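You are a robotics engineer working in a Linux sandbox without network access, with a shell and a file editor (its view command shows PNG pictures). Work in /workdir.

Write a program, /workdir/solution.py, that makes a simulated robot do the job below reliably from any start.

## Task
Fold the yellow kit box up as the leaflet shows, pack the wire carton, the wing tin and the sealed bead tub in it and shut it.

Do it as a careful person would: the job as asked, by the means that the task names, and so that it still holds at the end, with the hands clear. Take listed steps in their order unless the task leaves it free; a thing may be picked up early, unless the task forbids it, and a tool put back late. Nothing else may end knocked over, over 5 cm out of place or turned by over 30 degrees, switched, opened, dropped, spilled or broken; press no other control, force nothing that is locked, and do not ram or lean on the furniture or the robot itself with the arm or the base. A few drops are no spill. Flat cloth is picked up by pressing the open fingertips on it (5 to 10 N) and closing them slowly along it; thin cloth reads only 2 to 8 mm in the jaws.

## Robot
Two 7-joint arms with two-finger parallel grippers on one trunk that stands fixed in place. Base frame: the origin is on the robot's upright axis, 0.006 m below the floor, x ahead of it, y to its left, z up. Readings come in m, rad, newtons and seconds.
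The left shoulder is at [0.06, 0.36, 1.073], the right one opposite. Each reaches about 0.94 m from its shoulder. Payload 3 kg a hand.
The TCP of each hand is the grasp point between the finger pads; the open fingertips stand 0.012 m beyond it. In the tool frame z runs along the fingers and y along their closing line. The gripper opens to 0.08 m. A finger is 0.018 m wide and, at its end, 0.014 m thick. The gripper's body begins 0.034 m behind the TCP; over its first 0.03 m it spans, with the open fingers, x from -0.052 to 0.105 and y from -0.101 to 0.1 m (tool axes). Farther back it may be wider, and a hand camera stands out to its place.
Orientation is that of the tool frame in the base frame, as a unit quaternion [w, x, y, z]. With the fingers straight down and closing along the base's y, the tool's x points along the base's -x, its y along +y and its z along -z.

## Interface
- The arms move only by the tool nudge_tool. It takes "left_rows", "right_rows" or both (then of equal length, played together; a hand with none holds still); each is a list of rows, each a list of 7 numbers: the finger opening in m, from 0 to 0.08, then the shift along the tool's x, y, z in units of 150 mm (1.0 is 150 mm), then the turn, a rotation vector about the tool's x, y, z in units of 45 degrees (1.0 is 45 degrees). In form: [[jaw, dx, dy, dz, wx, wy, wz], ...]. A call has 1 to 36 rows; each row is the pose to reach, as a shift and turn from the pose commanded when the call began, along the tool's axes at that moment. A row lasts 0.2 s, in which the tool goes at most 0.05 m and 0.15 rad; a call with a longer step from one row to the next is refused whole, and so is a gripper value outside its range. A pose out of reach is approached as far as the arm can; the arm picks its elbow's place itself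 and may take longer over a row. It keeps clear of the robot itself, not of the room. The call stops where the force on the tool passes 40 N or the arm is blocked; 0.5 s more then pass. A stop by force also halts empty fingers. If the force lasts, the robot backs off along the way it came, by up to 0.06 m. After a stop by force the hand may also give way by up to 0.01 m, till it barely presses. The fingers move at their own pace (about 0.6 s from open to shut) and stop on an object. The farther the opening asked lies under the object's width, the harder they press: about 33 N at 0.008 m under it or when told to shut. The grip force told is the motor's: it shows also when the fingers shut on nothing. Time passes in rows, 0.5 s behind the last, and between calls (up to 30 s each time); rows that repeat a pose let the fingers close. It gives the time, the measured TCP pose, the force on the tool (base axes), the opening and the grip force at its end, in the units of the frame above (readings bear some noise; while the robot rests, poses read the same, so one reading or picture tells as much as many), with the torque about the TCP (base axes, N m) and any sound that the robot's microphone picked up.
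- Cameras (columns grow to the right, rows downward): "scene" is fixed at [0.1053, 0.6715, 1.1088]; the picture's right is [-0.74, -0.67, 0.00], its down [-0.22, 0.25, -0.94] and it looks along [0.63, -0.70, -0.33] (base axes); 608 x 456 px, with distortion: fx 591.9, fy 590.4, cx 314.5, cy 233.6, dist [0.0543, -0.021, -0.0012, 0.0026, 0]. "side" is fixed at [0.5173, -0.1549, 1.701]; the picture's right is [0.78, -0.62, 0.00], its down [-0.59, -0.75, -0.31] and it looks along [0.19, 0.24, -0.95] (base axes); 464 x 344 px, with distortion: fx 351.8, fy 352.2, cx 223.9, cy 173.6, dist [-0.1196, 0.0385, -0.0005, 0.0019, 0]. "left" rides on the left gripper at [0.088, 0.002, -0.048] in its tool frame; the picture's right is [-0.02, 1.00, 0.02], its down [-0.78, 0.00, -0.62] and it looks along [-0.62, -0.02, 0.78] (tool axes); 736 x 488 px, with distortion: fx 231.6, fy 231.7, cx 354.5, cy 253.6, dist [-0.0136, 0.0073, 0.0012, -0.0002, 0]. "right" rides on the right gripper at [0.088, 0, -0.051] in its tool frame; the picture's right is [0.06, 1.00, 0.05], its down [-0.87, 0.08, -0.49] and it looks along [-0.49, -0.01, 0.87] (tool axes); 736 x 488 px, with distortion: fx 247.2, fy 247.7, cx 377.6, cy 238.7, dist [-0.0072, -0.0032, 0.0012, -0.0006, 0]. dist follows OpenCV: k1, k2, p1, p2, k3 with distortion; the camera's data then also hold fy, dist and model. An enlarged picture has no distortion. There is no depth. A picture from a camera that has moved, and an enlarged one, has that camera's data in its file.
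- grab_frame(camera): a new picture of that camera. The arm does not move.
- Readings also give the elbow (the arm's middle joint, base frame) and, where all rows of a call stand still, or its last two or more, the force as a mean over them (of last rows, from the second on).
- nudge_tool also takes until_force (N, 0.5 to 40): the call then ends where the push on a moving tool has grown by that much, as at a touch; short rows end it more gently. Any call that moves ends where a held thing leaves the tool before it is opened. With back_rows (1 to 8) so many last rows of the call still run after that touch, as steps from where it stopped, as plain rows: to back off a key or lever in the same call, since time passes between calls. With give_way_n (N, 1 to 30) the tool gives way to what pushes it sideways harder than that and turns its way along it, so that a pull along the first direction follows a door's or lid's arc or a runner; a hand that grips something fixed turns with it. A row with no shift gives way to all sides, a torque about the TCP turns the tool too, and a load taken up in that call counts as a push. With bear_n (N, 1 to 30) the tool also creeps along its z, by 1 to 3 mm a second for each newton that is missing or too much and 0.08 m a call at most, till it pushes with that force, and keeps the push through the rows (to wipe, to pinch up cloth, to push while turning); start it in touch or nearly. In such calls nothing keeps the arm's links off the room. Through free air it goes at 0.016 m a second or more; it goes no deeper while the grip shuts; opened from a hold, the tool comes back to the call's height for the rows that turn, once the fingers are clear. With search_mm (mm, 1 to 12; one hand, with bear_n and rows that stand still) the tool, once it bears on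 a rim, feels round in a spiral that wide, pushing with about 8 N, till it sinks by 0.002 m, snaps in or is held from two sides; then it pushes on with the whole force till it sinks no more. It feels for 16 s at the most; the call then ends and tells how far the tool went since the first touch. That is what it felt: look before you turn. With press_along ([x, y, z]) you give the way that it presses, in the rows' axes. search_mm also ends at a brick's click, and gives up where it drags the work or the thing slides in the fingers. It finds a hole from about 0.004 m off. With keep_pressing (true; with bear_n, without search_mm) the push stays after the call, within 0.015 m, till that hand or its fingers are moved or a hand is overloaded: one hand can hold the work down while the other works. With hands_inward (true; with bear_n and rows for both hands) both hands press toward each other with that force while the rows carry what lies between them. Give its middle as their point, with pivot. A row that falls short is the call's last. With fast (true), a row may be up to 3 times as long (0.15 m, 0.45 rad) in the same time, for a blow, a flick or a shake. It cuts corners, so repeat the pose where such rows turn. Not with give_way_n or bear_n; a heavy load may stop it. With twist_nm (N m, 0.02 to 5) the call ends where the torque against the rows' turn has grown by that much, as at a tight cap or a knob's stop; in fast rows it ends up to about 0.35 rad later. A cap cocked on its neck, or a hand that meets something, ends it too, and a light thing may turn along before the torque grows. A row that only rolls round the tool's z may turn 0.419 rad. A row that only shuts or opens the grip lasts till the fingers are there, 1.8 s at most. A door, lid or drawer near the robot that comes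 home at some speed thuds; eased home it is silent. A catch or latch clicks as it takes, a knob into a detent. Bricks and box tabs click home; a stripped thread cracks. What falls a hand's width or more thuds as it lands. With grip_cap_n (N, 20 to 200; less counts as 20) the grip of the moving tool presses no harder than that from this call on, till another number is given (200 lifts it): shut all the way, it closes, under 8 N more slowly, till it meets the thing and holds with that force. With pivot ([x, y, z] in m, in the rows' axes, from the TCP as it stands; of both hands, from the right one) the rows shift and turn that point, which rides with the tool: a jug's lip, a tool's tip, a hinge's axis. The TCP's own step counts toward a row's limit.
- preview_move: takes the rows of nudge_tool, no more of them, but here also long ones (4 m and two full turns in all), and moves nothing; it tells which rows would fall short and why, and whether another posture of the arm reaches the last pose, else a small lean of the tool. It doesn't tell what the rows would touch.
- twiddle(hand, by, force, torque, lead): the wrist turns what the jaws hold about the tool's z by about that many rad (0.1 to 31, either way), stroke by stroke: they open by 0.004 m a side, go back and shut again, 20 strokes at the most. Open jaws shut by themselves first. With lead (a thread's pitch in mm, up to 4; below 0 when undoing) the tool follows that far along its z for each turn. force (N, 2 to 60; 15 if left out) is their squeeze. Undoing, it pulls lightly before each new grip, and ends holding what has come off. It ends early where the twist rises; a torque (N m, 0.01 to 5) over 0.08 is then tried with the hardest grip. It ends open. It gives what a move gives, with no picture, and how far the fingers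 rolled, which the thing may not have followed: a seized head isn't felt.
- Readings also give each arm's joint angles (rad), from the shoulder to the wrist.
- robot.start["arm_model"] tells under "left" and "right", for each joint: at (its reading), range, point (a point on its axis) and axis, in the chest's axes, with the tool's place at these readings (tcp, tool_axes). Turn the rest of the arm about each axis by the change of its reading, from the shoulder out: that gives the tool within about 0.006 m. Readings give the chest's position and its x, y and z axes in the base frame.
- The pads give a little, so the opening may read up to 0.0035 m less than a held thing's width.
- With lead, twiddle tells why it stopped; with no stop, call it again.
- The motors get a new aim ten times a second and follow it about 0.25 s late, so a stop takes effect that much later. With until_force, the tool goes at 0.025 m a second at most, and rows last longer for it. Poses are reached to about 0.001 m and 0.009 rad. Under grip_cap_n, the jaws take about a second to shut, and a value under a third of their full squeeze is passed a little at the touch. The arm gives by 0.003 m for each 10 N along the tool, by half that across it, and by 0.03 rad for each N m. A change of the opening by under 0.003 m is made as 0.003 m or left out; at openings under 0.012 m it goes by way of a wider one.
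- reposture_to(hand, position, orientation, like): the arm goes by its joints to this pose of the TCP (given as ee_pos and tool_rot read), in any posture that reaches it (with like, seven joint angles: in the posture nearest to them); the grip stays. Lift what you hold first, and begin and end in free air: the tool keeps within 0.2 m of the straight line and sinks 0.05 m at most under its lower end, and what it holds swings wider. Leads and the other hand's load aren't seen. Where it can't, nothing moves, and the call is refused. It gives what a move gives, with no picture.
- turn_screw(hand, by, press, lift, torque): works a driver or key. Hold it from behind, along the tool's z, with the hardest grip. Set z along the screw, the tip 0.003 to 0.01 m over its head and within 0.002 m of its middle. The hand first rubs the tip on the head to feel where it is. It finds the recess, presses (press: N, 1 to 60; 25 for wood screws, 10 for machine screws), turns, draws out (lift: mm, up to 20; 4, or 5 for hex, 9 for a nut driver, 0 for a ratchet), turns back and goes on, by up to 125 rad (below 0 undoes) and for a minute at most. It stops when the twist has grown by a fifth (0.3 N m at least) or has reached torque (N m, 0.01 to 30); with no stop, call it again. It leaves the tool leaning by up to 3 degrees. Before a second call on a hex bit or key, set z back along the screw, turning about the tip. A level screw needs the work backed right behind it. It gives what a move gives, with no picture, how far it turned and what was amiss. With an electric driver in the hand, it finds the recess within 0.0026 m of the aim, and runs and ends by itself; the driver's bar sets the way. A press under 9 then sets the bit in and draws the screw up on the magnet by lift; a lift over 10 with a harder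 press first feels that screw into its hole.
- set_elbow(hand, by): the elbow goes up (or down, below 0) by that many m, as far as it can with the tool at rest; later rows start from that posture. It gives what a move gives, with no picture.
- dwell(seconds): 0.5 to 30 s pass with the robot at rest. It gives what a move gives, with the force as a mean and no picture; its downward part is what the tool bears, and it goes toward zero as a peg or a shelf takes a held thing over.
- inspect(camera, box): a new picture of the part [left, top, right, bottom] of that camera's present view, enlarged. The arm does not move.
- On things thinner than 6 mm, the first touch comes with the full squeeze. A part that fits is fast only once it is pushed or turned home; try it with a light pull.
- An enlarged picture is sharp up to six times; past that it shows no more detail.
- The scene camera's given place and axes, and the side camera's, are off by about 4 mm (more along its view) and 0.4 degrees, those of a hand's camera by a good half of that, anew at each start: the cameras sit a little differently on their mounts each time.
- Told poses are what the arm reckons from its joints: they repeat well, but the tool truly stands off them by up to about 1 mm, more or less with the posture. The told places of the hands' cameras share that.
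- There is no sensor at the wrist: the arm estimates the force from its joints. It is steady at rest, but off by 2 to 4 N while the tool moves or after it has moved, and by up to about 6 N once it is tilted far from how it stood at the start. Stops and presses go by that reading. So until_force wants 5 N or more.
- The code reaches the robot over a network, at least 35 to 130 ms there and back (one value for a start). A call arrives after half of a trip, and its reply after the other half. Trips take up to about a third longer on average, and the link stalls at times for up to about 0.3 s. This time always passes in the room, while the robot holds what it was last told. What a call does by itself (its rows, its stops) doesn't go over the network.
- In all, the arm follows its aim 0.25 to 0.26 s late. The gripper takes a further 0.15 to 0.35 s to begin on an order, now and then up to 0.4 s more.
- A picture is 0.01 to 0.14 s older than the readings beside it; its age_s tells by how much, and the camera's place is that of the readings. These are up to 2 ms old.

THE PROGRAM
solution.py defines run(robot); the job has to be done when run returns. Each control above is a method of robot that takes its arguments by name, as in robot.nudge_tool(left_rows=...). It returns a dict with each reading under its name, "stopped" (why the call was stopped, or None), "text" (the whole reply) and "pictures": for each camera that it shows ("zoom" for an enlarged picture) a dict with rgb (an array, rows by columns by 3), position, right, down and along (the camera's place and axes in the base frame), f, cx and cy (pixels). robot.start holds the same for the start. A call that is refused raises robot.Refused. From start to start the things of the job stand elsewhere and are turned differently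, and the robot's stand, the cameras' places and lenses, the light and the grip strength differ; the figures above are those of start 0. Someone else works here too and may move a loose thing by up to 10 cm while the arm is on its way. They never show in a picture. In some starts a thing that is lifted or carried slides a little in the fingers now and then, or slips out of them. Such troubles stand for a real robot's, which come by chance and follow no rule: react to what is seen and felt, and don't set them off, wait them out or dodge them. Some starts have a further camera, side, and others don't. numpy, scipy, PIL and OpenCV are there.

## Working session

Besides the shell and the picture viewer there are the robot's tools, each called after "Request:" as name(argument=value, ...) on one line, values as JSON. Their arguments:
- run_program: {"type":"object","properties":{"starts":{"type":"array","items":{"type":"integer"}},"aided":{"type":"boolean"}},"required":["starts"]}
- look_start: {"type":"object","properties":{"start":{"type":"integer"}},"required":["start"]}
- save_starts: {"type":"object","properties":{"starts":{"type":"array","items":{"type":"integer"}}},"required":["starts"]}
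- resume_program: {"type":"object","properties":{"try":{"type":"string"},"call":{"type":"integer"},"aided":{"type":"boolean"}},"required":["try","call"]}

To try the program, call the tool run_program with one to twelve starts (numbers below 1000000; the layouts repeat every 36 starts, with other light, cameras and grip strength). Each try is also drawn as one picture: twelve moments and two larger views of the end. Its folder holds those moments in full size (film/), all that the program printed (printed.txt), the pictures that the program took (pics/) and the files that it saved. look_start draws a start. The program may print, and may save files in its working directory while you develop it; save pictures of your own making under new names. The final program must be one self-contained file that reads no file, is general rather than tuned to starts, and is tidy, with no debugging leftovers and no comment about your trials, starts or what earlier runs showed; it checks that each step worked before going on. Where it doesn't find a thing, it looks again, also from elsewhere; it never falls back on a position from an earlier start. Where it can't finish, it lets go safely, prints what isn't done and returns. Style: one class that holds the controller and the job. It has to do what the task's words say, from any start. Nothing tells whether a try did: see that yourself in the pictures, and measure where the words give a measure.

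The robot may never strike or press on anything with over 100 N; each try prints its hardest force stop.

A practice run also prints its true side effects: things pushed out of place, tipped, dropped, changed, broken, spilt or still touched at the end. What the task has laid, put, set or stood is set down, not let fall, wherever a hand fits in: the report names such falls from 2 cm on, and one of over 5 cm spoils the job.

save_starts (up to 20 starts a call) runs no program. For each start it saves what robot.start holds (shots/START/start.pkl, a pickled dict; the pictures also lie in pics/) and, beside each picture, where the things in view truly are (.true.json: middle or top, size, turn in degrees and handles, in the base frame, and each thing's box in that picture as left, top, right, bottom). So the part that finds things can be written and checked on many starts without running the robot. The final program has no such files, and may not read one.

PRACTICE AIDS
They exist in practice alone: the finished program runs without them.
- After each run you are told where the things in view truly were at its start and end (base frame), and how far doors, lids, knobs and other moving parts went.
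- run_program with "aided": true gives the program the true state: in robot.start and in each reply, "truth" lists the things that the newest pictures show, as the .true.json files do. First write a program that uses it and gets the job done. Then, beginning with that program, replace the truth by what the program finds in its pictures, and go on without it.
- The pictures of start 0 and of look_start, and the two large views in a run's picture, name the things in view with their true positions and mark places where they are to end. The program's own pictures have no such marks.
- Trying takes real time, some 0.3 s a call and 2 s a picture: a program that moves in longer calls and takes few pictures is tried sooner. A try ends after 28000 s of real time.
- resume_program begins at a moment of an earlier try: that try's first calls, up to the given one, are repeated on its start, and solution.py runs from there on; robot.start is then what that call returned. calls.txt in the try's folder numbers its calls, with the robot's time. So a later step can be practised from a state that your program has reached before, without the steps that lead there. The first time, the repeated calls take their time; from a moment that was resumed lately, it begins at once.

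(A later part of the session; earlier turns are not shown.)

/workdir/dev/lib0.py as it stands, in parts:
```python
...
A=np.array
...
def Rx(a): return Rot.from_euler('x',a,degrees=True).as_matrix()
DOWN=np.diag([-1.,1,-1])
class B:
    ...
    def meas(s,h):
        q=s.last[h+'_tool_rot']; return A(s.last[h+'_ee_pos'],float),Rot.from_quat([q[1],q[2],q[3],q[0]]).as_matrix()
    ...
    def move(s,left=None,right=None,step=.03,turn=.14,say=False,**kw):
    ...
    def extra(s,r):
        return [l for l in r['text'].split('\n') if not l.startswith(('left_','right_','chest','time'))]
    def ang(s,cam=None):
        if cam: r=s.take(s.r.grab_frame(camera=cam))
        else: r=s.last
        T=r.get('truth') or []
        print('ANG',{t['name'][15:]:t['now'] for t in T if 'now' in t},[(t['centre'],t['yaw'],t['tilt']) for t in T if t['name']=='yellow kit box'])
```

Request:
run_program(starts=[0], aided=true)

```text
start 0: the program ran to its end; ended at 14 s after 17 calls; force stops 0; side effects: none; picture: runs/004_start0/film.png
truly, at the start (base frame, m): yellow kit box middle [0.711, 0.131, 0.747], turned 30.0 degrees; wire carton middle [0.629, -0.064, 0.755], turned 3.0 degrees; yellow kit box inside top [0.71, 0.133, 0.749], turned 30.0 degrees; wing tin middle [0.847, -0.086, 0.755], turned -113.0 degrees; sealed bead tub middle [0.745, -0.107, 0.755], turned -141.0 degrees; yellow kit box left back ear middle [0.578, 0.162, 0.747], turned to 0.0 degrees (shut 90.0, open 0.0); yellow kit box left lid wing middle [0.54, 0.247, 0.747], turned to 0.0 degrees (shut 90.0, open 0.0); yellow kit box back wall middle [0.663, 0.213, 0.747], turned to -0.0 degrees (shut 90.0, open 0.0); round punch middle [0.627, -0.226, 0.774], turned -80.0 degrees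; yellow kit box lid middle [0.619, 0.29, 0.747], turned to -0.0 degrees (shut 90.0, open 0.0); yellow kit box left side middle [0.625, 0.081, 0.747], turned to 0.0 degrees (shut 90.0, open 0.0); round punch middle [0.67, -0.218, 0.774], turned -80.0 degrees; yellow kit box lid flap middle [0.576, 0.362, 0.747], turned to 0.0 degrees (shut 90.0, open 0.0); yellow kit box right back ear middle [0.749, 0.262, 0.747], turned to 0.0 degrees (shut 90.0, open 0.0); yellow kit box right lid wing middle [0.694, 0.337, 0.747], turned to 0.0 degrees (shut 90.0, open 0.0); guide plate middle [0.603, -0.416, 0.753], turned -96.0 degrees
truly, at the end (base frame, m): yellow kit box middle [0.711, 0.131, 0.747], turned 30.0 degrees; wire carton middle [0.629, -0.064, 0.755], turned 3.0 degrees; yellow kit box inside top [0.71, 0.133, 0.749], turned 30.0 degrees; wing tin middle [0.847, -0.086, 0.755], turned -113.0 degrees; sealed bead tub middle [0.745, -0.107, 0.755], turned -141.0 degrees; yellow kit box left back ear middle [0.578, 0.162, 0.747], turned to 0.0 degrees (shut 90.0, open 0.0); yellow kit box left side middle [0.625, 0.081, 0.747], turned to 0.0 degrees (shut 90.0, open 0.0); yellow kit box left lid wing middle [0.54, 0.247, 0.747], turned to 0.0 degrees (shut 90.0, open 0.0); yellow kit box back wall middle [0.663, 0.213, 0.747], turned to -0.0 degrees (shut 90.0, open 0.0); yellow kit box left front ear middle [0.674, -0.002, 0.747], turned to -0.0 degrees (shut 90.0, open 0.0); round punch middle [0.627, -0.226, 0.774], turned -80.0 degrees; round punch middle [0.67, -0.218, 0.774], turned -80.0 degrees; yellow kit box lid middle [0.619, 0.29, 0.747], turned to -0.0 degrees (shut 90.0, open 0.0); round punch middle [0.713, -0.211, 0.774], turned -80.0 degrees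; yellow kit box front wall middle [0.758, 0.05, 0.747], turned to -0.0 degrees (shut 90.0, open 0.0); yellow kit box wall top middle [0.771, 0.027, 0.747], turned to -0.0 degrees (shut 90.0, open 0.0)
truly, parts that move: yellow kit box left back ear turns from 90 (shut) to 0 (open) degrees: 0 at the start, 0 to 0 on the way, 0 at the end; yellow kit box left lid wing turns from 90 (shut) to 0 (open) degrees: 0 at the start, 0 to 0 on the way, 0 at the end; yellow kit box back wall turns from 90 (shut) to 0 (open) degrees: -0 at the start, -0 to -0 on the way, -0 at the end; yellow kit box lid turns from 90 (shut) to 0 (open) degrees: -0 at the start, -0 to -0 on the way, -0 at the end; yellow kit box left side turns from 90 (shut) to 0 (open) degrees: 0 at the start, 0 to 0 on the way, 0 at the end; yellow kit box lid flap turns from 90 (shut) to 0 (open) degrees: 0 at the start, 0 to 0 on the way, 0 at the end; yellow kit box right back ear turns from 90 (shut) to 0 (open) degrees: 0 at the start, 0 to 0 on the way, 0 at the end; yellow kit box right lid wing turns from 90 (shut) to 0 (open) degrees: 0 at the start, 0 to 0 on the way, 0 at the end
0.0, 'right lid wing': 0.0, 'back wall': -0.0, 'lid flap': 0.0, 'right back ear': 0.0, 'left lid wing': 0.0, 'left back ear': 0.0, 'right side': -0.0, 'left side': 0.0} [([0.711, 0.131, 0.747], 30.0, 0)]
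  t=9.1 left err=[-0.1 -0.1  0.2] rot=0.5 F=[1.4, 1.4, -0.4] open=0.0 stop=None ["left joints allow a turn about the tool's z of: [4.712, -1.571]", "right joints allow a turn about the tool's z of: [4.189, -1.396]"]
  t=9.1 right err=[ 0.2 -0.1  0.2] rot=0.1 F=[-1.3, -1.0, -2.7] open=0.08 stop=None ["left joints allow a turn about the tool's z of: [4.712, -1.571]", "right joints allow a turn about the tool's z of: [4.189, -1.396]"]
time: 9.1
left_ee_pos: [0.5499, 0.0999, 0.9502]
left_tool_rot: [0.004, 0.002, 1.0, 0.0]
left_contact_force: [1.4, 1.4, -0.4]
left_wrist_torque: [-0.01, 0.29, 0.02]
left_opening: 0.0
left_finger_force: 24.2
left_joint angles: [0.215, 0.182, 0.278, 2.182, -0.075, 0.78, 0.538]
left_elbow: [0.1871, 0.3087, 1.37]
right_ee_pos: [0.5502, -0.1201, 1.0002]
right_tool_rot: [0.326, -0.627, 0.627, 0.327]
right_contact_force: [-1.3, -1.0, -2.7]
right_wrist_torque: [0.06, 0.07, -0.05]
right_opening: 0.08
right_finger_force: 0.0
right_joint angles: [0.543, 0.08, -0.314, 2.3, 1.272, 1.014, -2.213]
right_elbow: [0.1622, -0.3281, 1.3821]
left joints allow a turn about the tool's z of: [4.712, -1.571]
right joints allow a turn about the tool's z of: [4.189, -1.396]
chest position: [-0.0002, -0.0, 1.073]
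chest axes: [[1.0, 0.0, 0.0001], [0.0, 1.0, 0.0], [-0.0001, 0.0, 1.0]] [] dict_keys(['stopped', 'text', 'time', 'left_ee_pos', 'left_tool_rot', 'left_contact_force', 'left_wrist_torque', 'left_opening', 'left_finger_force', 'left_joint angles', 'left_elbow', 'right_ee_pos', 'right_tool_rot', 'right_contact_force', 'right_wrist_torque', 'right_opening', 'right_finger_force', 'right_joint angles', 'right_elbow', "left joints allow a turn about the tool's z of", "right joints allow a turn about the tool's z of", 'chest position', 'chest axes', 'truth', 'pictures'])
ANG {'left back ear': 0.0, 'left side': 0.0, 'left lid wing': 0.0, 'back wall': -0.0, 'left front ear': -0.0, 'lid': -0.0, 'front wall': -0.0, 'wall top': -0.0} [([0.711, 0.131, 0.747], 30.0, 0)]
  t=12.6 left err=[ 0.2  0.  -0.2] rot=0.7 F=[0.3, 0.0, -0.2] open=0.0 stop=None ["left joints allow a turn about the tool's z of: [3.142, -3.142]"]
  t=14.1 left err=[ 0.2  0.  -0.3] rot=0.3 F=[0.2, 0.0, -0.1] open=0.04 stop=None ["left joints allow a turn about the tool's z of: [3.142, -3.142]"]
```

```bash
cd /workdir; d=$(ls -d runs/* | tail -1); cut -c1-700 $d/printed.txt; ls $d/pics
```

```text
  t=2.3 left err=[-38.1  16.4  14.1] rot=8.6 F=[-0.4, 1.0, 2.3] open=0.08 stop=None ['left hand out of reach, approached as far as the arm can: row 7 (row 7: the arm is stretched; short by 0.014 m and 0.052 rad)', "left joints allow a turn about the tool's z of: [4.363, -1.396]"]
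time: 2.3
left_ee_pos: [0.7375, 0.1156, 0.9281]
left_tool_rot: [-0.26, -0.205, 0.941, -0.07]
left_contact_force: [-0.4, 1.0, 2.3]
left_wrist_torque: [-0.07, -0.13, 0.16]
left_opening: 0.08
left_finger_force: 0.0
left_joint angles: [0.195, 1.204, 0.141, 0.51, 0.237, 1.834, 0.716]
left_elbow: [0.376, 0.2858, 1.11]
left hand out of reach, approached as far as the arm can: row 7 (row 7: the arm is stretched; short by 0.014 m and 0.052 rad)
right_ee_pos: [0.4575, -0.2342, 0.9789]
right_tool_rot: [0.0, 0.0, 1.0, 0.0]
right_contact_force: [-0.9, 0.4, -0.6]
right_wrist_torque: [-0.2, 0.0, 0.0]
right_opening: 0.08
right_finger_force: 0.1
right_joint angles: [0.159, -0.26, 0.15, 2.615, 0.054, 0.784, 0.265]
right_elbow: [0.0561, -0.3482, 1.3991]
left joints allow a turn about the tool's z of: [4.363, -1.396]
chest position: [-0.0001, 0.0001, 1.073]
chest axes: [[1.0, 0.0, 0.0], [0.0, 1.0, -0.0001], [0.0, 0.0001, 1.0]] [] dict_keys(['stopped', 'text', 'time', 'left_ee_pos', 'left_tool_rot', 'left_contact_force', 'left_wrist_torque', 'left_opening', 'left_finger_force', 'left_joint angles', 'left_elbow', 'left hand out of reach, approached as far as the arm can', 'right_ee_pos', 'right_tool_rot', 'right_contact_force', 'right_wrist_torque', 'right_opening', 'right_finger_force', 'right_joint angles', 'right_elbow', "left joints allow a turn about the tool's z of", 'chest position', 'chest axes', 'truth', 'pictures'])
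0.9736051559448242
1.6689603328704834 dict_keys(['stopped', 'text', '1.78 times; it has an f, cx and cy of its own', 'truth', 'pictures'])
  t=3.8 left err=[ 0.5 -0.3  0.1] rot=0.7 F=[-0.1, -1.1, 1.7] open=0.08 stop=None ["left joints allow a turn about the tool's z of: [4.538, -1.571]"]
2.209853172302246
2.7445225715637207 dict_keys(['stopped', 'text', '1.78 times; it has an f, cx and cy of its own', 'truth', 'pictures'])
  t=5.6 left err=[ 0.9 -0.1  0.5] rot=0.4 F=[0.9, 0.4, 1.4] open=0.08 stop=None ["left joints allow a turn about the tool's z of: [4.712, -1.745]"]
3.3483312129974365
4.093659400939941 dict_keys(['stopped', 'text', '1.78 times; it has an f, cx and cy of its own', 'truth', 'pictures'])
ANG {'lid': -0.0, 'right lid wing': 0.0, 'back wall': -0.0, 'lid flap': 0.0, 'right back ear': 0.0, 'left lid wing': 0.0, 'left back ear': 0.0, 'right side': -0.0, 'left side': 0.0} [([0.711, 0.131, 0.747], 30.0, 0)]
  t=9.1 left err=[-0.1 -0.1  0.2] rot=0.5 F=[1.4, 1.4, -0.4] open=0.0 stop=None ["left joints allow a turn about the tool's z of: [4.712, -1.571]", "right joints allow a turn about the tool's z of: [4.189, -1.396]"]
  t=9.1 right err=[ 0.2 -0.1  0.2] rot=0.1 F=[-1.3, -1.0, -2.7] open=0.08 stop=None ["left joints allow a turn about the tool's z of: [4.712, -1.571]", "right joints allow a turn about the tool's z of: [4.189, -1.396]"]
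time: 9.1
left_ee_pos: [0.5499, 0.0999, 0.9502]
left_tool_rot: [0.004, 0.002, 1.0, 0.0]
left_contact_force: [1.4, 1.4, -0.4]
left_wrist_torque: [-0.01, 0.29, 0.02]
left_opening: 0.0
left_finger_force: 24.2
left_joint angles: [0.215, 0.182, 0.278, 2.182, -0.075, 0.78, 0.538]
left_elbow: [0.1871, 0.3087, 1.37]
right_ee_pos: [0.5502, -0.1201, 1.0002]
right_tool_rot: [0.326, -0.627, 0.627, 0.327]
right_contact_force: [-1.3, -1.0, -2.7]
right_wrist_torque: [0.06, 0.07, -0.05]
right_opening: 0.08
right_finger_force: 0.0
right_joint angles: [0.543, 0.08, -0.314, 2.3, 1.272, 1.014, -2.213]
right_elbow: [0.1622, -0.3281, 1.3821]
left joints allow a turn about the tool's z of: [4.712, -1.571]
right joints allow a turn about the tool's z of: [4.189, -1.396]
chest position: [-0.0002, -0.0, 1.073]
chest axes: [[1.0, 0.0, 0.0001], [0.0, 1.0, 0.0], [-0.0001, 0.0, 1.0]] [] dict_keys(['stopped', 'text', 'time', 'left_ee_pos', 'left_tool_rot', 'left_contact_force', 'left_wrist_torque', 'left_opening', 'left_finger_force', 'left_joint angles', 'left_elbow', 'right_ee_pos', 'right_tool_rot', 'right_contact_force', 'right_wrist_torque', 'right_opening', 'right_finger_force', 'right_joint angles', 'right_elbow', "left joints allow a turn about the tool's z of", "right joints allow a turn about the tool's z of", 'chest position', 'chest axes', 'truth', 'pictures'])
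ANG {'left back ear': 0.0, 'left side': 0.0, 'left lid wing': 0.0, 'back wall': -0.0, 'left front ear': -0.0, 'lid': -0.0, 'front wall': -0.0, 'wall top': -0.0} [([0.711, 0.131, 0.747], 30.0, 0)]
  t=12.6 left err=[ 0.2  0.  -0.2] rot=0.7 F=[0.3, 0.0, -0.2] open=0.0 stop=None ["left joints allow a turn about the tool's z of: [3.142, -3.142]"]
  t=14.1 left err=[ 0.2  0.  -0.3] rot=0.3 F=[0.2, 0.0, -0.1] open=0.04 stop=None ["left joints allow a turn about the tool's z of: [3.142, -3.142]"]
000_left.json
000_left.png
000_right.json
000_right.png
000_scene.json
000_scene.png
000_side.json
000_side.png
002_zoom.json
002_zoom.png
004_zoom.json
004_zoom.png
007_zoom.json
007_zoom.png
008_left.json
008_left.png
010_right.json
010_right.png
011_right.json
011_right.png
012_zoom.json
012_zoom.png
015_right.json
015_right.png
016_zoom.json
016_zoom.png
018_right.json
018_right.png
019_zoom.json
019_zoom.png
```

```bash
cd /workdir; cat > dev/mont.py <<'E'
import sys,glob
from PIL import Image,ImageDraw
# mont.py out cols scale files...
out,cols,sc=sys.argv[1],int(sys.argv[2]),float(sys.argv[3]); fs=sys.argv[4:]
ims=[Image.open(f).convert('RGB') for f in fs]
ims=[i.resize((int(i.width*sc),int(i.height*sc)),Image.LANCZOS) for i in ims]
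w=max(i.width for i in ims);h=max(i.height for i in ims)
M=Image.new('RGB',(w*cols,h*((len(ims)+cols-1)//cols)));D=ImageDraw.Draw(M)
for k,i in enumerate(ims):
    M.paste(i,(w*(k%cols),h*(k//cols))); D.rectangle([w*(k%cols),h*(k//cols),w*(k%cols)+90,h*(k//cols)+11],fill='black'); D.text((w*(k%cols)+2,h*(k//cols)),fs[k].split('/')[-1][:-4],fill='white')
M.save(out)
E
d=runs/004_start0/pics; python3 dev/mont.py pics/m.png 2 1 $d/012_zoom.png $d/016_zoom.png $d/019_zoom.png $d/015_right.png
cat > dev/rect.py <<'E'
import json,numpy as np,cv2
def Rz(a): a=np.radians(a); return np.array([[np.cos(a),-np.sin(a),0],[np.sin(a),np.cos(a),0],[0,0,1]])
c=np.array([.711,.131,.749]);Q=Rz(30.3)
S=4000
ys=np.arange(-.19,.31,1/S); xs=np.arange(-.135,.135,1/S)
Y,X=np.meshgrid(ys,xs); P=c+np.stack([X,Y,0*X],-1)@Q.T
out=np.zeros(X.shape+(3,),np.uint8)
for n,lo,hi in(('002',-1,0),('004',0,.14),('007',.14,1)):
    m=json.load(open(f'runs/004_start0/pics/{n}_zoom.json')); im=cv2.imread(f'runs/004_start0/pics/{n}_zoom.png')
    d=P-m['position']; z=d@m['along']; u=m['cx']+m['f']*(d@m['right'])/z; v=m['cy']+m['f']*(d@m['down'])/z
    o=cv2.remap(im,u.astype('f'),v.astype('f'),cv2.INTER_CUBIC); k=(Y>=lo)&(Y<hi); out[k]=o[k]
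o=out.copy()
for y in np.arange(-.18,.31,.02):
    u=int(round((y+.19)*S)); cv2.line(o,(u,0),(u,2000),(255,0,0),1); cv2.putText(out,f'{y*1000:.0f}',(u+2,14),0,.5,(255,255,255));cv2.putText(o,f'{y*1000:.0f}',(u+2,14),0,.5,(255,255,255))
for x in np.arange(-.12,.13,.02):
    u=int(round((x+.135)*S)); cv2.line(o,(0,u),(3000,u),(255,0,0),1); cv2.putText(out,f'{x*1000:.0f}',(0,u),0,.5,(255,255,255));cv2.putText(o,f'{x*1000:.0f}',(0,u),0,.5,(255,255,255))
cv2.imwrite('pics/rect.png',cv2.addWeighted(o,.3,out,.7,0))
E
python3 dev/rect.py
```

```text
(no output)
```

View /workdir/pics/m.png

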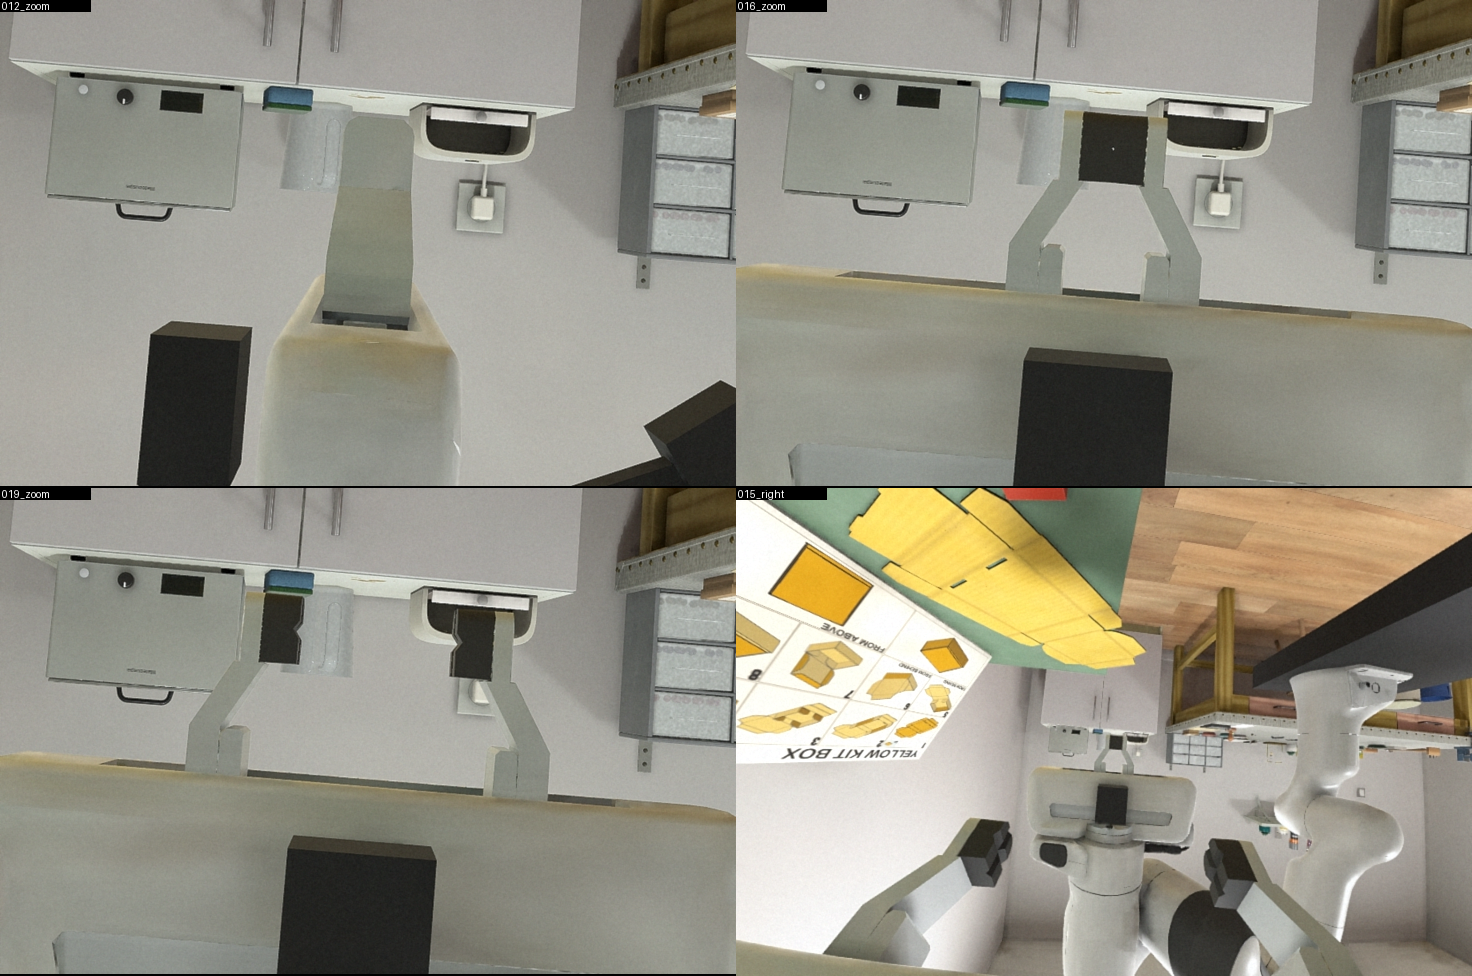

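View /workdir/pics/rect.png

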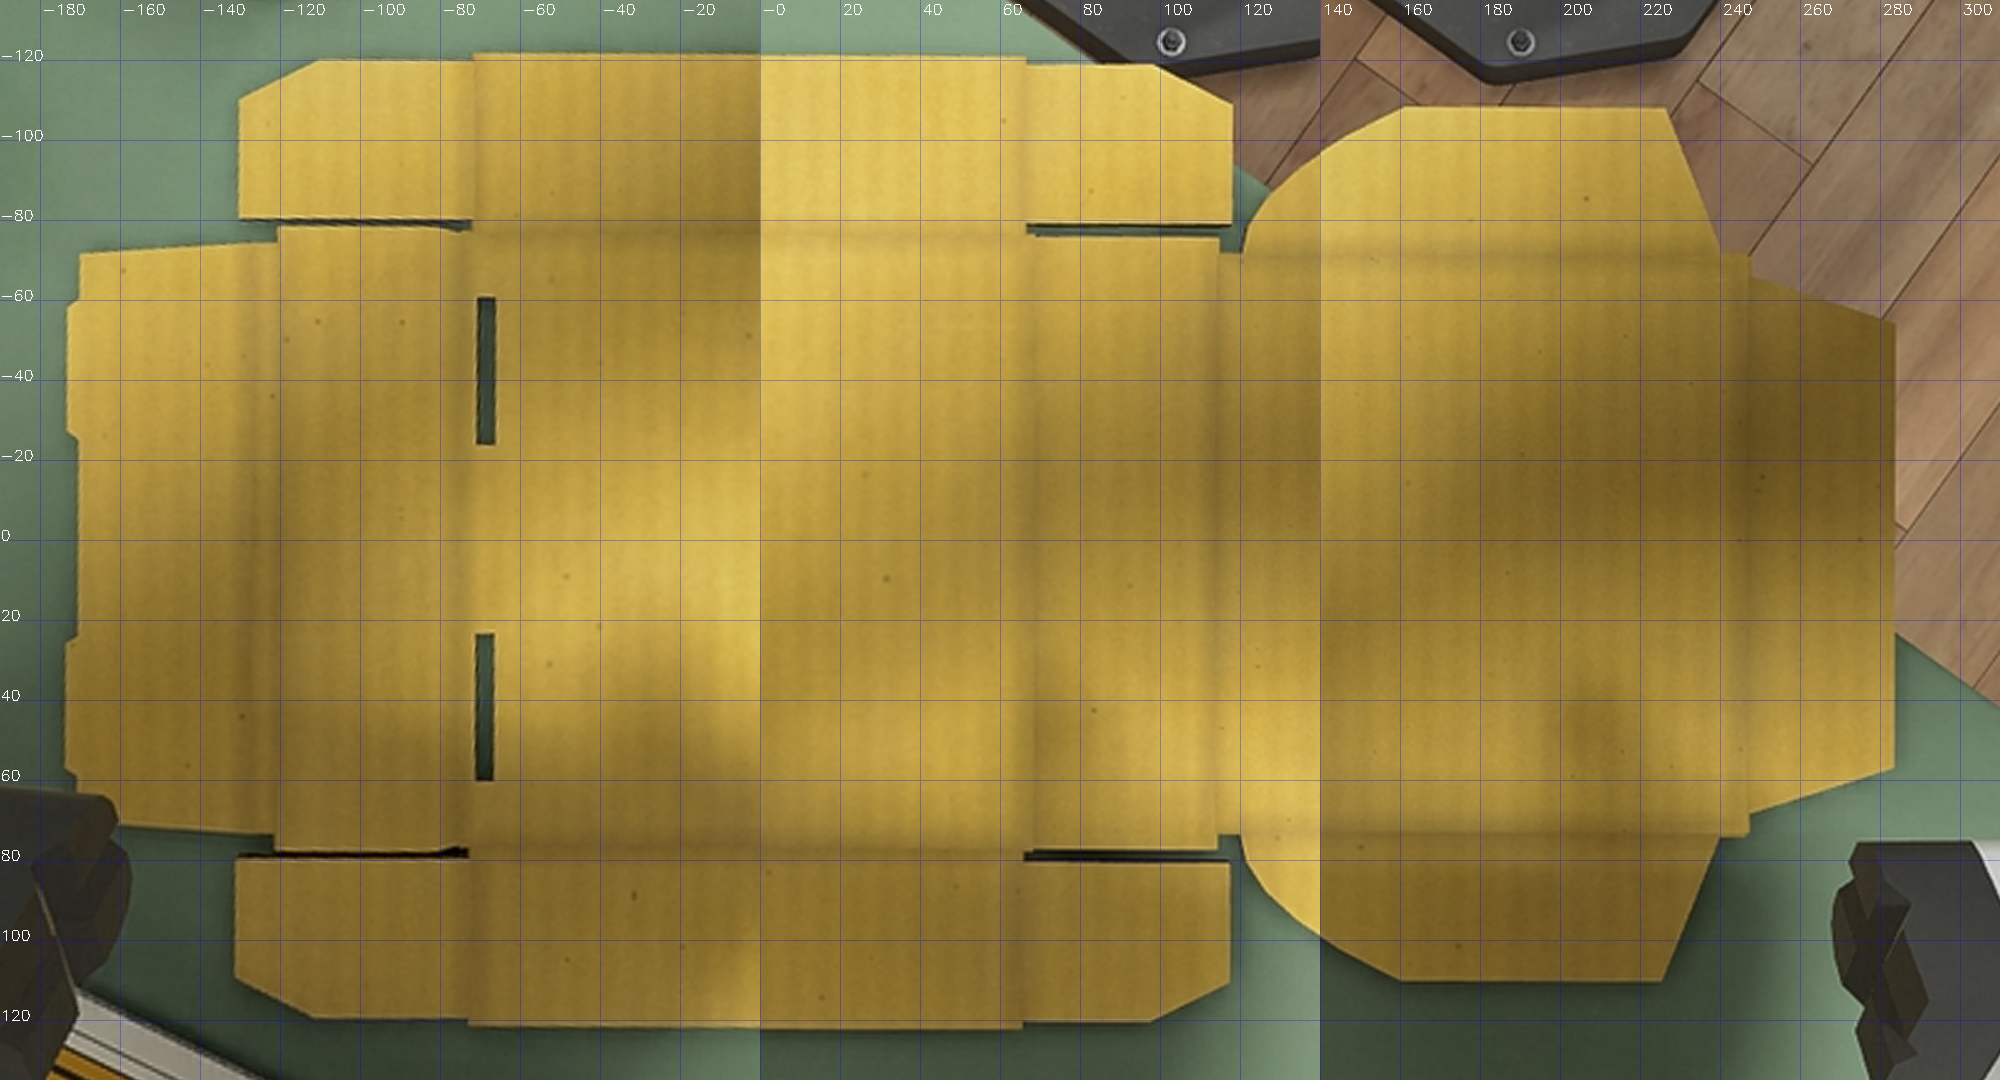

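```bash
cd /workdir; sed -i "s/if not l.startswith(('left_','right_','chest','time'))/if not l.startswith(('left_','right_','chest','time','left joints','right joints'))/" dev/lib0.py
cat > dev/e2.py <<'E'
def run(robot):
    b=B(robot); t=b.truth['yellow kit box']; c=A(t['centre']); Q=Rz(t['yaw'])
    W=lambda x,y,z: c+Q@A([x,y,z-1.5])/1000
    tip=lambda p,R,j=0.,o=(0,0,12): (p-R@A(o)/1000,R,j)
    RR=Q@Rx(30)@Rz(90)@DOWN; RL=Q@Rz(-90)@DOWN
    b.move(left=[tip(W(-142,45,60),RL)],right=[tip(W(20,-45,60),RR,o=(9,0,12))])
    b.move(left=[tip(W(-142,45,6),RL)],right=[tip(W(20,-45,7),RR,o=(9,0,12))])
    b.move(right=[(*b.cmd['right'],0)]*8,bear_n=15,keep_pressing=True)
    b.move(left=[(*b.cmd['left'],0)]*8,bear_n=6,say=True)
    z0=b.meas('left')[0][2]-.012; print('table',z0,c)
    c[2]=z0+.0015
    b.ang('left')
    def arc(a,r=44.3): a=np.radians(a); return tip(W(-76.5-r*np.cos(a)-1.5*np.sin(a)-14,45,.7+r*np.sin(a)),RL)
    b.move(left=[arc(0,50)])
    for r in (47,46,45,44):
        b.move(left=[arc(0,r)]); b.ang()
    for a0 in (0,15,30,45):
        b.move(left=[arc(a,44) for a in range(a0+3,a0+16,3)]); b.ang(); b.ang('left')
    b.ang('scene')
    for x in (-90,-80,-70,-60):
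        b.move(left=[tip(W(x-14,45,38),RL)],step=.004); b.ang('left')
        b.move(left=[tip(W(-125-14,45,38),RL)],step=.01); b.ang('left')
    robot.dwell(seconds=10); b.ang('left')
    b.ang('scene')
E
cat dev/lib0.py dev/e2.py > solution.py
```

```text
(no output)
```

Request:
run_program(starts=[16], aided=true)

```text
start 16: the program ran to its end; ended at 52 s after 38 calls; force stops 1, the hardest at 40 N; side effects: kit box is still touched; picture: runs/005_start16/film.png
truly, at the start (base frame, m): yellow kit box middle [0.682, 0.075, 0.747], turned -1.0 degrees; wire carton middle [0.741, -0.137, 0.754], turned 63.0 degrees; yellow kit box inside top [0.682, 0.077, 0.749], turned -1.0 degrees; wing tin middle [0.661, -0.159, 0.754], turned 122.0 degrees; sealed bead tub middle [0.562, -0.139, 0.756], turned 136.0 degrees; round punch middle [0.571, -0.302, 0.774], turned -73.0 degrees; round punch middle [0.612, -0.29, 0.774], turned -73.0 degrees; round punch middle [0.654, -0.277, 0.774], turned -73.0 degrees; yellow kit box left back ear middle [0.585, 0.171, 0.747], turned to 0.0 degrees (shut 90.0, open 0.0); yellow kit box left lid wing middle [0.597, 0.263, 0.747], turned to 0.0 degrees (shut 90.0, open 0.0); round punch middle [0.695, -0.265, 0.774], turned -73.0 degrees; guide plate middle [0.609, -0.454, 0.753], turned -91.0 degrees; punch stand middle [0.674, -0.271, 0.753], turned -73.0 degrees; round punch middle [0.736, -0.253, 0.774], turned -73.0 degrees; cutter die middle [0.721, -0.437, 0.771], turned -97.0 degrees; yellow kit box left side middle [0.582, 0.077, 0.747], turned to -0.0 degrees (shut 90.0, open 0.0)
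truly, at the end (base frame, m): yellow kit box middle [0.685, 0.079, 0.747], turned -1.0 degrees; wire carton middle [0.741, -0.137, 0.754], turned 63.0 degrees; yellow kit box inside top [0.685, 0.08, 0.749], turned -1.0 degrees; wing tin middle [0.661, -0.159, 0.754], turned 122.0 degrees; sealed bead tub middle [0.562, -0.139, 0.756], turned 136.0 degrees; yellow kit box front wall middle [0.683, -0.016, 0.747], turned to 0.0 degrees (shut 90.0, open 0.0); yellow kit box left side middle [0.586, 0.08, 0.747], turned to 0.0 degrees (shut 90.0, open 0.0); yellow kit box wall top middle [0.683, -0.042, 0.747], turned to -0.0 degrees (shut 90.0, open 0.0); yellow kit box left back ear middle [0.588, 0.174, 0.747], turned to 0.0 degrees (shut 90.0, open 0.0); yellow kit box right side middle [0.784, 0.077, 0.747], turned to 0.0 degrees (shut 90.0, open 0.0); yellow kit box right front ear middle [0.782, -0.02, 0.747], turned to 0.0 degrees (shut 90.0, open 0.0); yellow kit box inner wall middle [0.682, -0.067, 0.747], turned to -0.0 degrees (shut 90.0, open 0.0); yellow kit box left front ear middle [0.584, -0.016, 0.747], turned to 0.0 degrees (shut 90.0, open 0.0); yellow kit box back wall middle [0.687, 0.173, 0.747], turned to -0.0 degrees (shut 90.0, open 0.0); yellow kit box right back ear middle [0.786, 0.17, 0.747], turned to 0.0 degrees (shut 90.0, open 0.0); yellow kit box left lid wing middle [0.6, 0.266, 0.747], turned to 0.0 degrees (shut 90.0, open 0.0)
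truly, parts that move: yellow kit box left back ear turns from 90 (shut) to 0 (open) degrees: 0 at the start, 0 to 0 on the way, 0 at the end; yellow kit box left lid wing turns from 90 (shut) to 0 (open) degrees: 0 at the start, 0 to 0 on the way, 0 at the end; yellow kit box left side turns from 90 (shut) to 0 (open) degrees: -0 at the start, -0 to -0 on the way, 0 at the end; yellow kit box front wall turns from 90 (shut) to 0 (open) degrees: -0 at the start, -0 to -0 on the way, 0 at the end; yellow kit box wall top turns from 90 (shut) to 0 (open) degrees: -0 at the start, -0 to -0 on the way, -0 at the end; yellow kit box right side turns from 90 (shut) to 0 (open) degrees: -0 at the start, -0 to -0 on the way, 0 at the end; yellow kit box right front ear turns from 90 (shut) to 0 (open) degrees: -0 at the start, -0 to -0 on the way, 0 at the end; yellow kit box inner wall turns from 90 (shut) to 0 (open) degrees: 0 at the start, 0 to 0 on the way, -0 at the end
0.078, 0.747], -1.0, 0)]
  t=28.9 left err=[-0.3 -0.5 -0.1] rot=0.3 F=[0.3, 0.1, 0.5] open=0.0 stop=None ['stops so far: 1, the hardest at 40 N']
ANG {'front wall': 0.0, 'left side': 0.0, 'left back ear': 0.0, 'wall top': -0.0, 'right side': 0.0, 'right front ear': 0.0, 'inner wall': -0.0, 'left front ear': 0.0, 'back wall': -0.0, 'right back ear': 0.0, 'left lid wing': 0.0} [([0.685, 0.078, 0.747], -1.0, 0)]
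  t=32.5 left err=[ 0.4 -0.4 -0.4] rot=0.2 F=[1.0, 0.6, 1.0] open=0.0 stop=None ['stops so far: 1, the hardest at 40 N']
ANG {'front wall': 0.0, 'left side': 0.0, 'left back ear': 0.0, 'wall top': -0.0, 'right side': 0.0, 'right front ear': 0.0, 'inner wall': -0.0, 'back wall': -0.0, 'left front ear': 0.0, 'left lid wing': 0.0, 'right back ear': 0.0} [([0.685, 0.078, 0.747], -1.0, 0)]
  t=34.4 left err=[-0.3 -0.3 -0.2] rot=0.2 F=[0.7, -0.4, 0.4] open=0.0 stop=None ['stops so far: 1, the hardest at 40 N']
ANG {'front wall': 0.0, 'left side': 0.0, 'wall top': -0.0, 'left back ear': 0.0, 'right side': 0.0, 'right front ear': 0.0, 'inner wall': -0.0, 'left front ear': 0.0, 'back wall': -0.0, 'right back ear': 0.0, 'left lid wing': 0.0} [([0.685, 0.078, 0.747], -1.0, 0)]
  t=38.6 left err=[-0.4 -0.2 -0.4] rot=0.3 F=[1.1, 1.1, 0.3] open=0.0 stop=None ['stops so far: 1, the hardest at 40 N']
ANG {'front wall': 0.0, 'left side': 0.0, 'left back ear': 0.0, 'wall top': -0.0, 'right side': 0.0, 'right front ear': 0.0, 'back wall': -0.0, 'inner wall': -0.0, 'left front ear': 0.0, 'left lid wing': 0.0, 'right back ear': 0.0} [([0.685, 0.078, 0.747], -1.0, 0)]
  t=40.7 left err=[ 0.1 -0.2 -0.3] rot=0.3 F=[0.6, 0.8, 0.5] open=0.0 stop=None ['stops so far: 1, the hardest at 40 N']
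ANG {'front wall': 0.0, 'left side': 0.0, 'wall top': -0.0, 'left back ear': 0.0, 'right side': 0.0, 'right front ear': 0.0, 'inner wall': -0.0, 'left front ear': 0.0, 'back wall': -0.0, 'right back ear': 0.0, 'left lid wing': 0.0} [([0.685, 0.079, 0.747], -1.0, 0)]
ANG {'front wall': 0.0, 'left side': 0.0, 'wall top': -0.0, 'left back ear': 0.0, 'right side': 0.0, 'right front ear': 0.0, 'inner wall': -0.0, 'left front ear': 0.0, 'back wall': -0.0, 'right back ear': 0.0, 'left lid wing': 0.0} [([0.685, 0.079, 0.747], -1.0, 0)]
ANG {'front wall': 0.0, 'left side': 0.0, 'wall top': -0.0, 'left back ear': 0.0, 'right side': 0.0, 'right front ear': 0.0, 'inner wall': -0.0, 'left front ear': 0.0, 'back wall': -0.0, 'right back ear': 0.0, 'left lid wing': 0.0} [([0.685, 0.079, 0.747], -1.0, 0)]
```

```bash
cd /workdir; d=$(ls -d runs/* | tail -1); cut -c1-250 $d/printed.txt | grep -v '^right_\|^chest'
```

```text
  t=3.7 left err=[-0.3  0.2 -0.1] rot=0.5 F=[1.1, 1.1, -0.7] open=0.0 stop=None []
  t=3.7 right err=[ 0.4  0.5 -0.4] rot=0.1 F=[-0.8, 0.0, -0.6] open=0.0 stop=None []
  t=4.8 left err=[-0.1 -0.2  0.4] rot=0.2 F=[0.0, 1.3, 0.4] open=0.0 stop=None []
  t=4.8 right err=[-0.2  0.9 -0.3] rot=0.2 F=[-1.7, -0.9, 0.7] open=0.0 stop=None []
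  t=7.0 right err=[ 3.   5.6 -4.1] rot=0.5 F=[-4.0, -4.3, 14.2] open=0.0 stop=None []
  t=9.2 left err=[-0.8 -0.3 -6.1] rot=0.2 F=[-1.8, 0.9, 7.2] open=0.0 stop=None []
time: 9.2
left_ee_pos: [0.54, 0.1222, 0.7574]
left_tool_rot: [0.0, 0.715, 0.7, 0.0]
left_contact_force: [-1.8, 0.9, 7.2]
left_mean force: [-0.86, 1.04, 4.43]
left_wrist_torque: [-0.29, 0.12, -0.11]
left_opening: 0.0
left_finger_force: 33.0
left_joint angles: [0.262, 0.572, 0.168, 2.22, -0.255, 0.367, -0.951]
left_elbow: [0.288, 0.285, 1.294]
left joints allow a turn about the tool's z of: [3.316, -3.84]
table 0.7454 [0.682 0.075 0.747]
ANG {'front wall': 0.0, 'left side': 0.0, 'left back ear': 0.0, 'wall top': -0.0, 'right side': 0.0, 'right front ear': 0.0, 'inner wall': -0.0, 'left front ear': 0.0, 'back wall': 0.0, 'right back ear': 0.0, 'left lid wing': 0.0} [([0.684, 0.078, 0.
  t=10.2 left err=[-1.   0.1 -0.5] rot=0.2 F=[-3.7, 0.3, 5.9] open=0.0 stop=None []
  t=11.0 left err=[-0.7  0.  -0.7] rot=0.4 F=[-4.0, 1.1, 5.3] open=0.0 stop=None []
ANG {'left side': 0.0, 'front wall': 0.0, 'left back ear': 0.0, 'wall top': -0.0, 'right side': 0.0, 'right front ear': 0.0, 'inner wall': -0.0, 'left front ear': 0.0, 'back wall': 0.0, 'left lid wing': 0.0, 'right back ear': 0.0} [([0.684, 0.078, 0.
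  t=12.2 left err=[ 0.9  0.5 -0.5] rot=0.4 F=[1.0, 1.0, -0.4] open=0.0 stop=stopped in row 1 (left hand): the force on the tool passed its limit at 40 N (the readings are from after the stop); the commanded pose is now the measured one ['stops so far
ANG {'left side': 0.0, 'front wall': 0.0, 'left back ear': 0.0, 'wall top': -0.0, 'right side': 0.0, 'right front ear': 0.0, 'inner wall': -0.0, 'left front ear': 0.0, 'back wall': -0.0, 'left lid wing': 0.0, 'right back ear': 0.0} [([0.684, 0.078, 0
  t=13.0 left err=[-0.7 -0.4 -0.5] rot=0.2 F=[1.2, 1.2, -0.1] open=0.0 stop=None ['stops so far: 1, the hardest at 40 N']
ANG {'left side': 0.0, 'front wall': 0.0, 'left back ear': 0.0, 'wall top': -0.0, 'right side': 0.0, 'right front ear': 0.0, 'inner wall': -0.0, 'left front ear': 0.0, 'back wall': -0.0, 'left lid wing': 0.0, 'right back ear': 0.0} [([0.684, 0.078, 0
  t=13.8 left err=[-0.2  0.2 -0.6] rot=0.2 F=[1.2, 1.0, 0.1] open=0.0 stop=None ['stops so far: 1, the hardest at 40 N']
ANG {'left side': 0.0, 'front wall': 0.0, 'left back ear': 0.0, 'wall top': -0.0, 'right side': 0.0, 'right front ear': 0.0, 'inner wall': -0.0, 'left front ear': 0.0, 'back wall': -0.0, 'left lid wing': 0.0, 'right back ear': 0.0} [([0.684, 0.078, 0
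  t=15.4 left err=[-0.1 -0.7 -0.7] rot=0.2 F=[0.1, -0.5, -0.3] open=0.0 stop=None ['stops so far: 1, the hardest at 40 N']
ANG {'left side': 0.0, 'front wall': 0.0, 'left back ear': 0.0, 'wall top': -0.0, 'right side': 0.0, 'right front ear': 0.0, 'inner wall': -0.0, 'left front ear': 0.0, 'back wall': -0.0, 'left lid wing': 0.0, 'right back ear': 0.0} [([0.684, 0.078, 0
ANG {'left side': 0.0, 'front wall': 0.0, 'left back ear': 0.0, 'wall top': -0.0, 'right side': 0.0, 'right front ear': 0.0, 'inner wall': -0.0, 'left front ear': 0.0, 'back wall': -0.0, 'left lid wing': 0.0, 'right back ear': 0.0} [([0.684, 0.078, 0
  t=17.2 left err=[-0.4 -0.1  0. ] rot=0.2 F=[0.5, 0.1, -0.3] open=0.0 stop=None ['stops so far: 1, the hardest at 40 N']
ANG {'front wall': 0.0, 'left side': 0.0, 'left back ear': 0.0, 'wall top': -0.0, 'right side': 0.0, 'right front ear': 0.0, 'inner wall': -0.0, 'left front ear': 0.0, 'back wall': -0.0, 'left lid wing': 0.0, 'right back ear': 0.0} [([0.684, 0.078, 0
ANG {'front wall': 0.0, 'left side': 0.0, 'left back ear': 0.0, 'wall top': -0.0, 'right side': 0.0, 'right front ear': 0.0, 'inner wall': -0.0, 'left front ear': 0.0, 'back wall': -0.0, 'left lid wing': 0.0, 'right back ear': 0.0} [([0.684, 0.078, 0
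  t=18.9 left err=[-0.1  0.2  0.2] rot=0.2 F=[-0.5, 0.4, -0.1] open=0.0 stop=None ['stops so far: 1, the hardest at 40 N']
ANG {'front wall': 0.0, 'left side': 0.0, 'left back ear': 0.0, 'wall top': -0.0, 'right side': 0.0, 'right front ear': 0.0, 'inner wall': -0.0, 'left front ear': 0.0, 'back wall': -0.0, 'left lid wing': 0.0, 'right back ear': 0.0} [([0.684, 0.078, 0
ANG {'front wall': 0.0, 'left side': 0.0, 'left back ear': 0.0, 'wall top': -0.0, 'right side': 0.0, 'right front ear': 0.0, 'inner wall': -0.0, 'left front ear': 0.0, 'back wall': -0.0, 'left lid wing': 0.0, 'right back ear': 0.0} [([0.684, 0.078, 0
  t=20.7 left err=[-0.1 -0.7 -0.3] rot=0.3 F=[-0.3, 1.5, 0.4] open=0.0 stop=None ['stops so far: 1, the hardest at 40 N']
ANG {'front wall': 0.0, 'left side': 0.0, 'left back ear': 0.0, 'wall top': -0.0, 'right side': 0.0, 'right front ear': 0.0, 'inner wall': -0.0, 'left front ear': 0.0, 'back wall': -0.0, 'left lid wing': 0.0, 'right back ear': 0.0} [([0.684, 0.078, 0
ANG {'front wall': 0.0, 'left side': 0.0, 'left back ear': 0.0, 'wall top': -0.0, 'right side': 0.0, 'right front ear': 0.0, 'inner wall': -0.0, 'left front ear': 0.0, 'back wall': -0.0, 'left lid wing': 0.0, 'right back ear': 0.0} [([0.684, 0.078, 0
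ANG {'front wall': 0.0, 'left side': 0.0, 'left back ear': 0.0, 'wall top': -0.0, 'right side': 0.0, 'right front ear': 0.0, 'inner wall': -0.0, 'left front ear': 0.0, 'back wall': -0.0, 'right back ear': 0.0, 'left lid wing': 0.0} [([0.684, 0.078, 0
  t=22.3 left err=[ 0.3 -0.1 -0.3] rot=0.3 F=[1.1, 0.1, -0.4] open=0.0 stop=None ['stops so far: 1, the hardest at 40 N']
ANG {'front wall': 0.0, 'left side': 0.0, 'left back ear': 0.0, 'wall top': -0.0, 'right side': 0.0, 'right front ear': 0.0, 'inner wall': -0.0, 'back wall': 0.0, 'left front ear': 0.0, 'left lid wing': 0.0, 'right back ear': 0.0} [([0.684, 0.078, 0.
  t=23.9 left err=[-0.3 -0.3  0.1] rot=0.3 F=[1.0, 0.9, 0.9] open=0.0 stop=None ['stops so far: 1, the hardest at 40 N']
ANG {'front wall': 0.0, 'left side': 0.0, 'left back ear': 0.0, 'wall top': -0.0, 'right side': 0.0, 'right front ear': 0.0, 'inner wall': -0.0, 'left front ear': 0.0, 'back wall': -0.0, 'right back ear': 0.0, 'left lid wing': 0.0} [([0.684, 0.078, 0
  t=27.1 left err=[-0.1 -0.6 -0.5] rot=0.3 F=[0.7, 0.1, 0.3] open=0.0 stop=None ['stops so far: 1, the hardest at 40 N']
ANG {'front wall': 0.0, 'left side': 0.0, 'left back ear': 0.0, 'wall top': -0.0, 'right side': 0.0, 'right front ear': 0.0, 'inner wall': -0.0, 'back wall': 0.0, 'left front ear': 0.0, 'left lid wing': 0.0, 'right back ear': 0.0} [([0.685, 0.078, 0.
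  t=28.9 left err=[-0.3 -0.5 -0.1] rot=0.3 F=[0.3, 0.1, 0.5] open=0.0 stop=None ['stops so far: 1, the hardest at 40 N']
ANG {'front wall': 0.0, 'left side': 0.0, 'left back ear': 0.0, 'wall top': -0.0, 'right side': 0.0, 'right front ear': 0.0, 'inner wall': -0.0, 'left front ear': 0.0, 'back wall': -0.0, 'right back ear': 0.0, 'left lid wing': 0.0} [([0.685, 0.078, 0
  t=32.5 left err=[ 0.4 -0.4 -0.4] rot=0.2 F=[1.0, 0.6, 1.0] open=0.0 stop=None ['stops so far: 1, the hardest at 40 N']
ANG {'front wall': 0.0, 'left side': 0.0, 'left back ear': 0.0, 'wall top': -0.0, 'right side': 0.0, 'right front ear': 0.0, 'inner wall': -0.0, 'back wall': -0.0, 'left front ear': 0.0, 'left lid wing': 0.0, 'right back ear': 0.0} [([0.685, 0.078, 0
  t=34.4 left err=[-0.3 -0.3 -0.2] rot=0.2 F=[0.7, -0.4, 0.4] open=0.0 stop=None ['stops so far: 1, the hardest at 40 N']
ANG {'front wall': 0.0, 'left side': 0.0, 'wall top': -0.0, 'left back ear': 0.0, 'right side': 0.0, 'right front ear': 0.0, 'inner wall': -0.0, 'left front ear': 0.0, 'back wall': -0.0, 'right back ear': 0.0, 'left lid wing': 0.0} [([0.685, 0.078, 0
  t=38.6 left err=[-0.4 -0.2 -0.4] rot=0.3 F=[1.1, 1.1, 0.3] open=0.0 stop=None ['stops so far: 1, the hardest at 40 N']
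ANG {'front wall': 0.0, 'left side': 0.0, 'left back ear': 0.0, 'wall top': -0.0, 'right side': 0.0, 'right front ear': 0.0, 'back wall': -0.0, 'inner wall': -0.0, 'left front ear': 0.0, 'left lid wing': 0.0, 'right back ear': 0.0} [([0.685, 0.078, 0
  t=40.7 left err=[ 0.1 -0.2 -0.3] rot=0.3 F=[0.6, 0.8, 0.5] open=0.0 stop=None ['stops so far: 1, the hardest at 40 N']
ANG {'front wall': 0.0, 'left side': 0.0, 'wall top': -0.0, 'left back ear': 0.0, 'right side': 0.0, 'right front ear': 0.0, 'inner wall': -0.0, 'left front ear': 0.0, 'back wall': -0.0, 'right back ear': 0.0, 'left lid wing': 0.0} [([0.685, 0.079, 0
ANG {'front wall': 0.0, 'left side': 0.0, 'wall top': -0.0, 'left back ear': 0.0, 'right side': 0.0, 'right front ear': 0.0, 'inner wall': -0.0, 'left front ear': 0.0, 'back wall': -0.0, 'right back ear': 0.0, 'left lid wing': 0.0} [([0.685, 0.079, 0
ANG {'front wall': 0.0, 'left side': 0.0, 'wall top': -0.0, 'left back ear': 0.0, 'right side': 0.0, 'right front ear': 0.0, 'inner wall': -0.0, 'left front ear': 0.0, 'back wall': -0.0, 'right back ear': 0.0, 'left lid wing': 0.0} [([0.685, 0.079, 0
```

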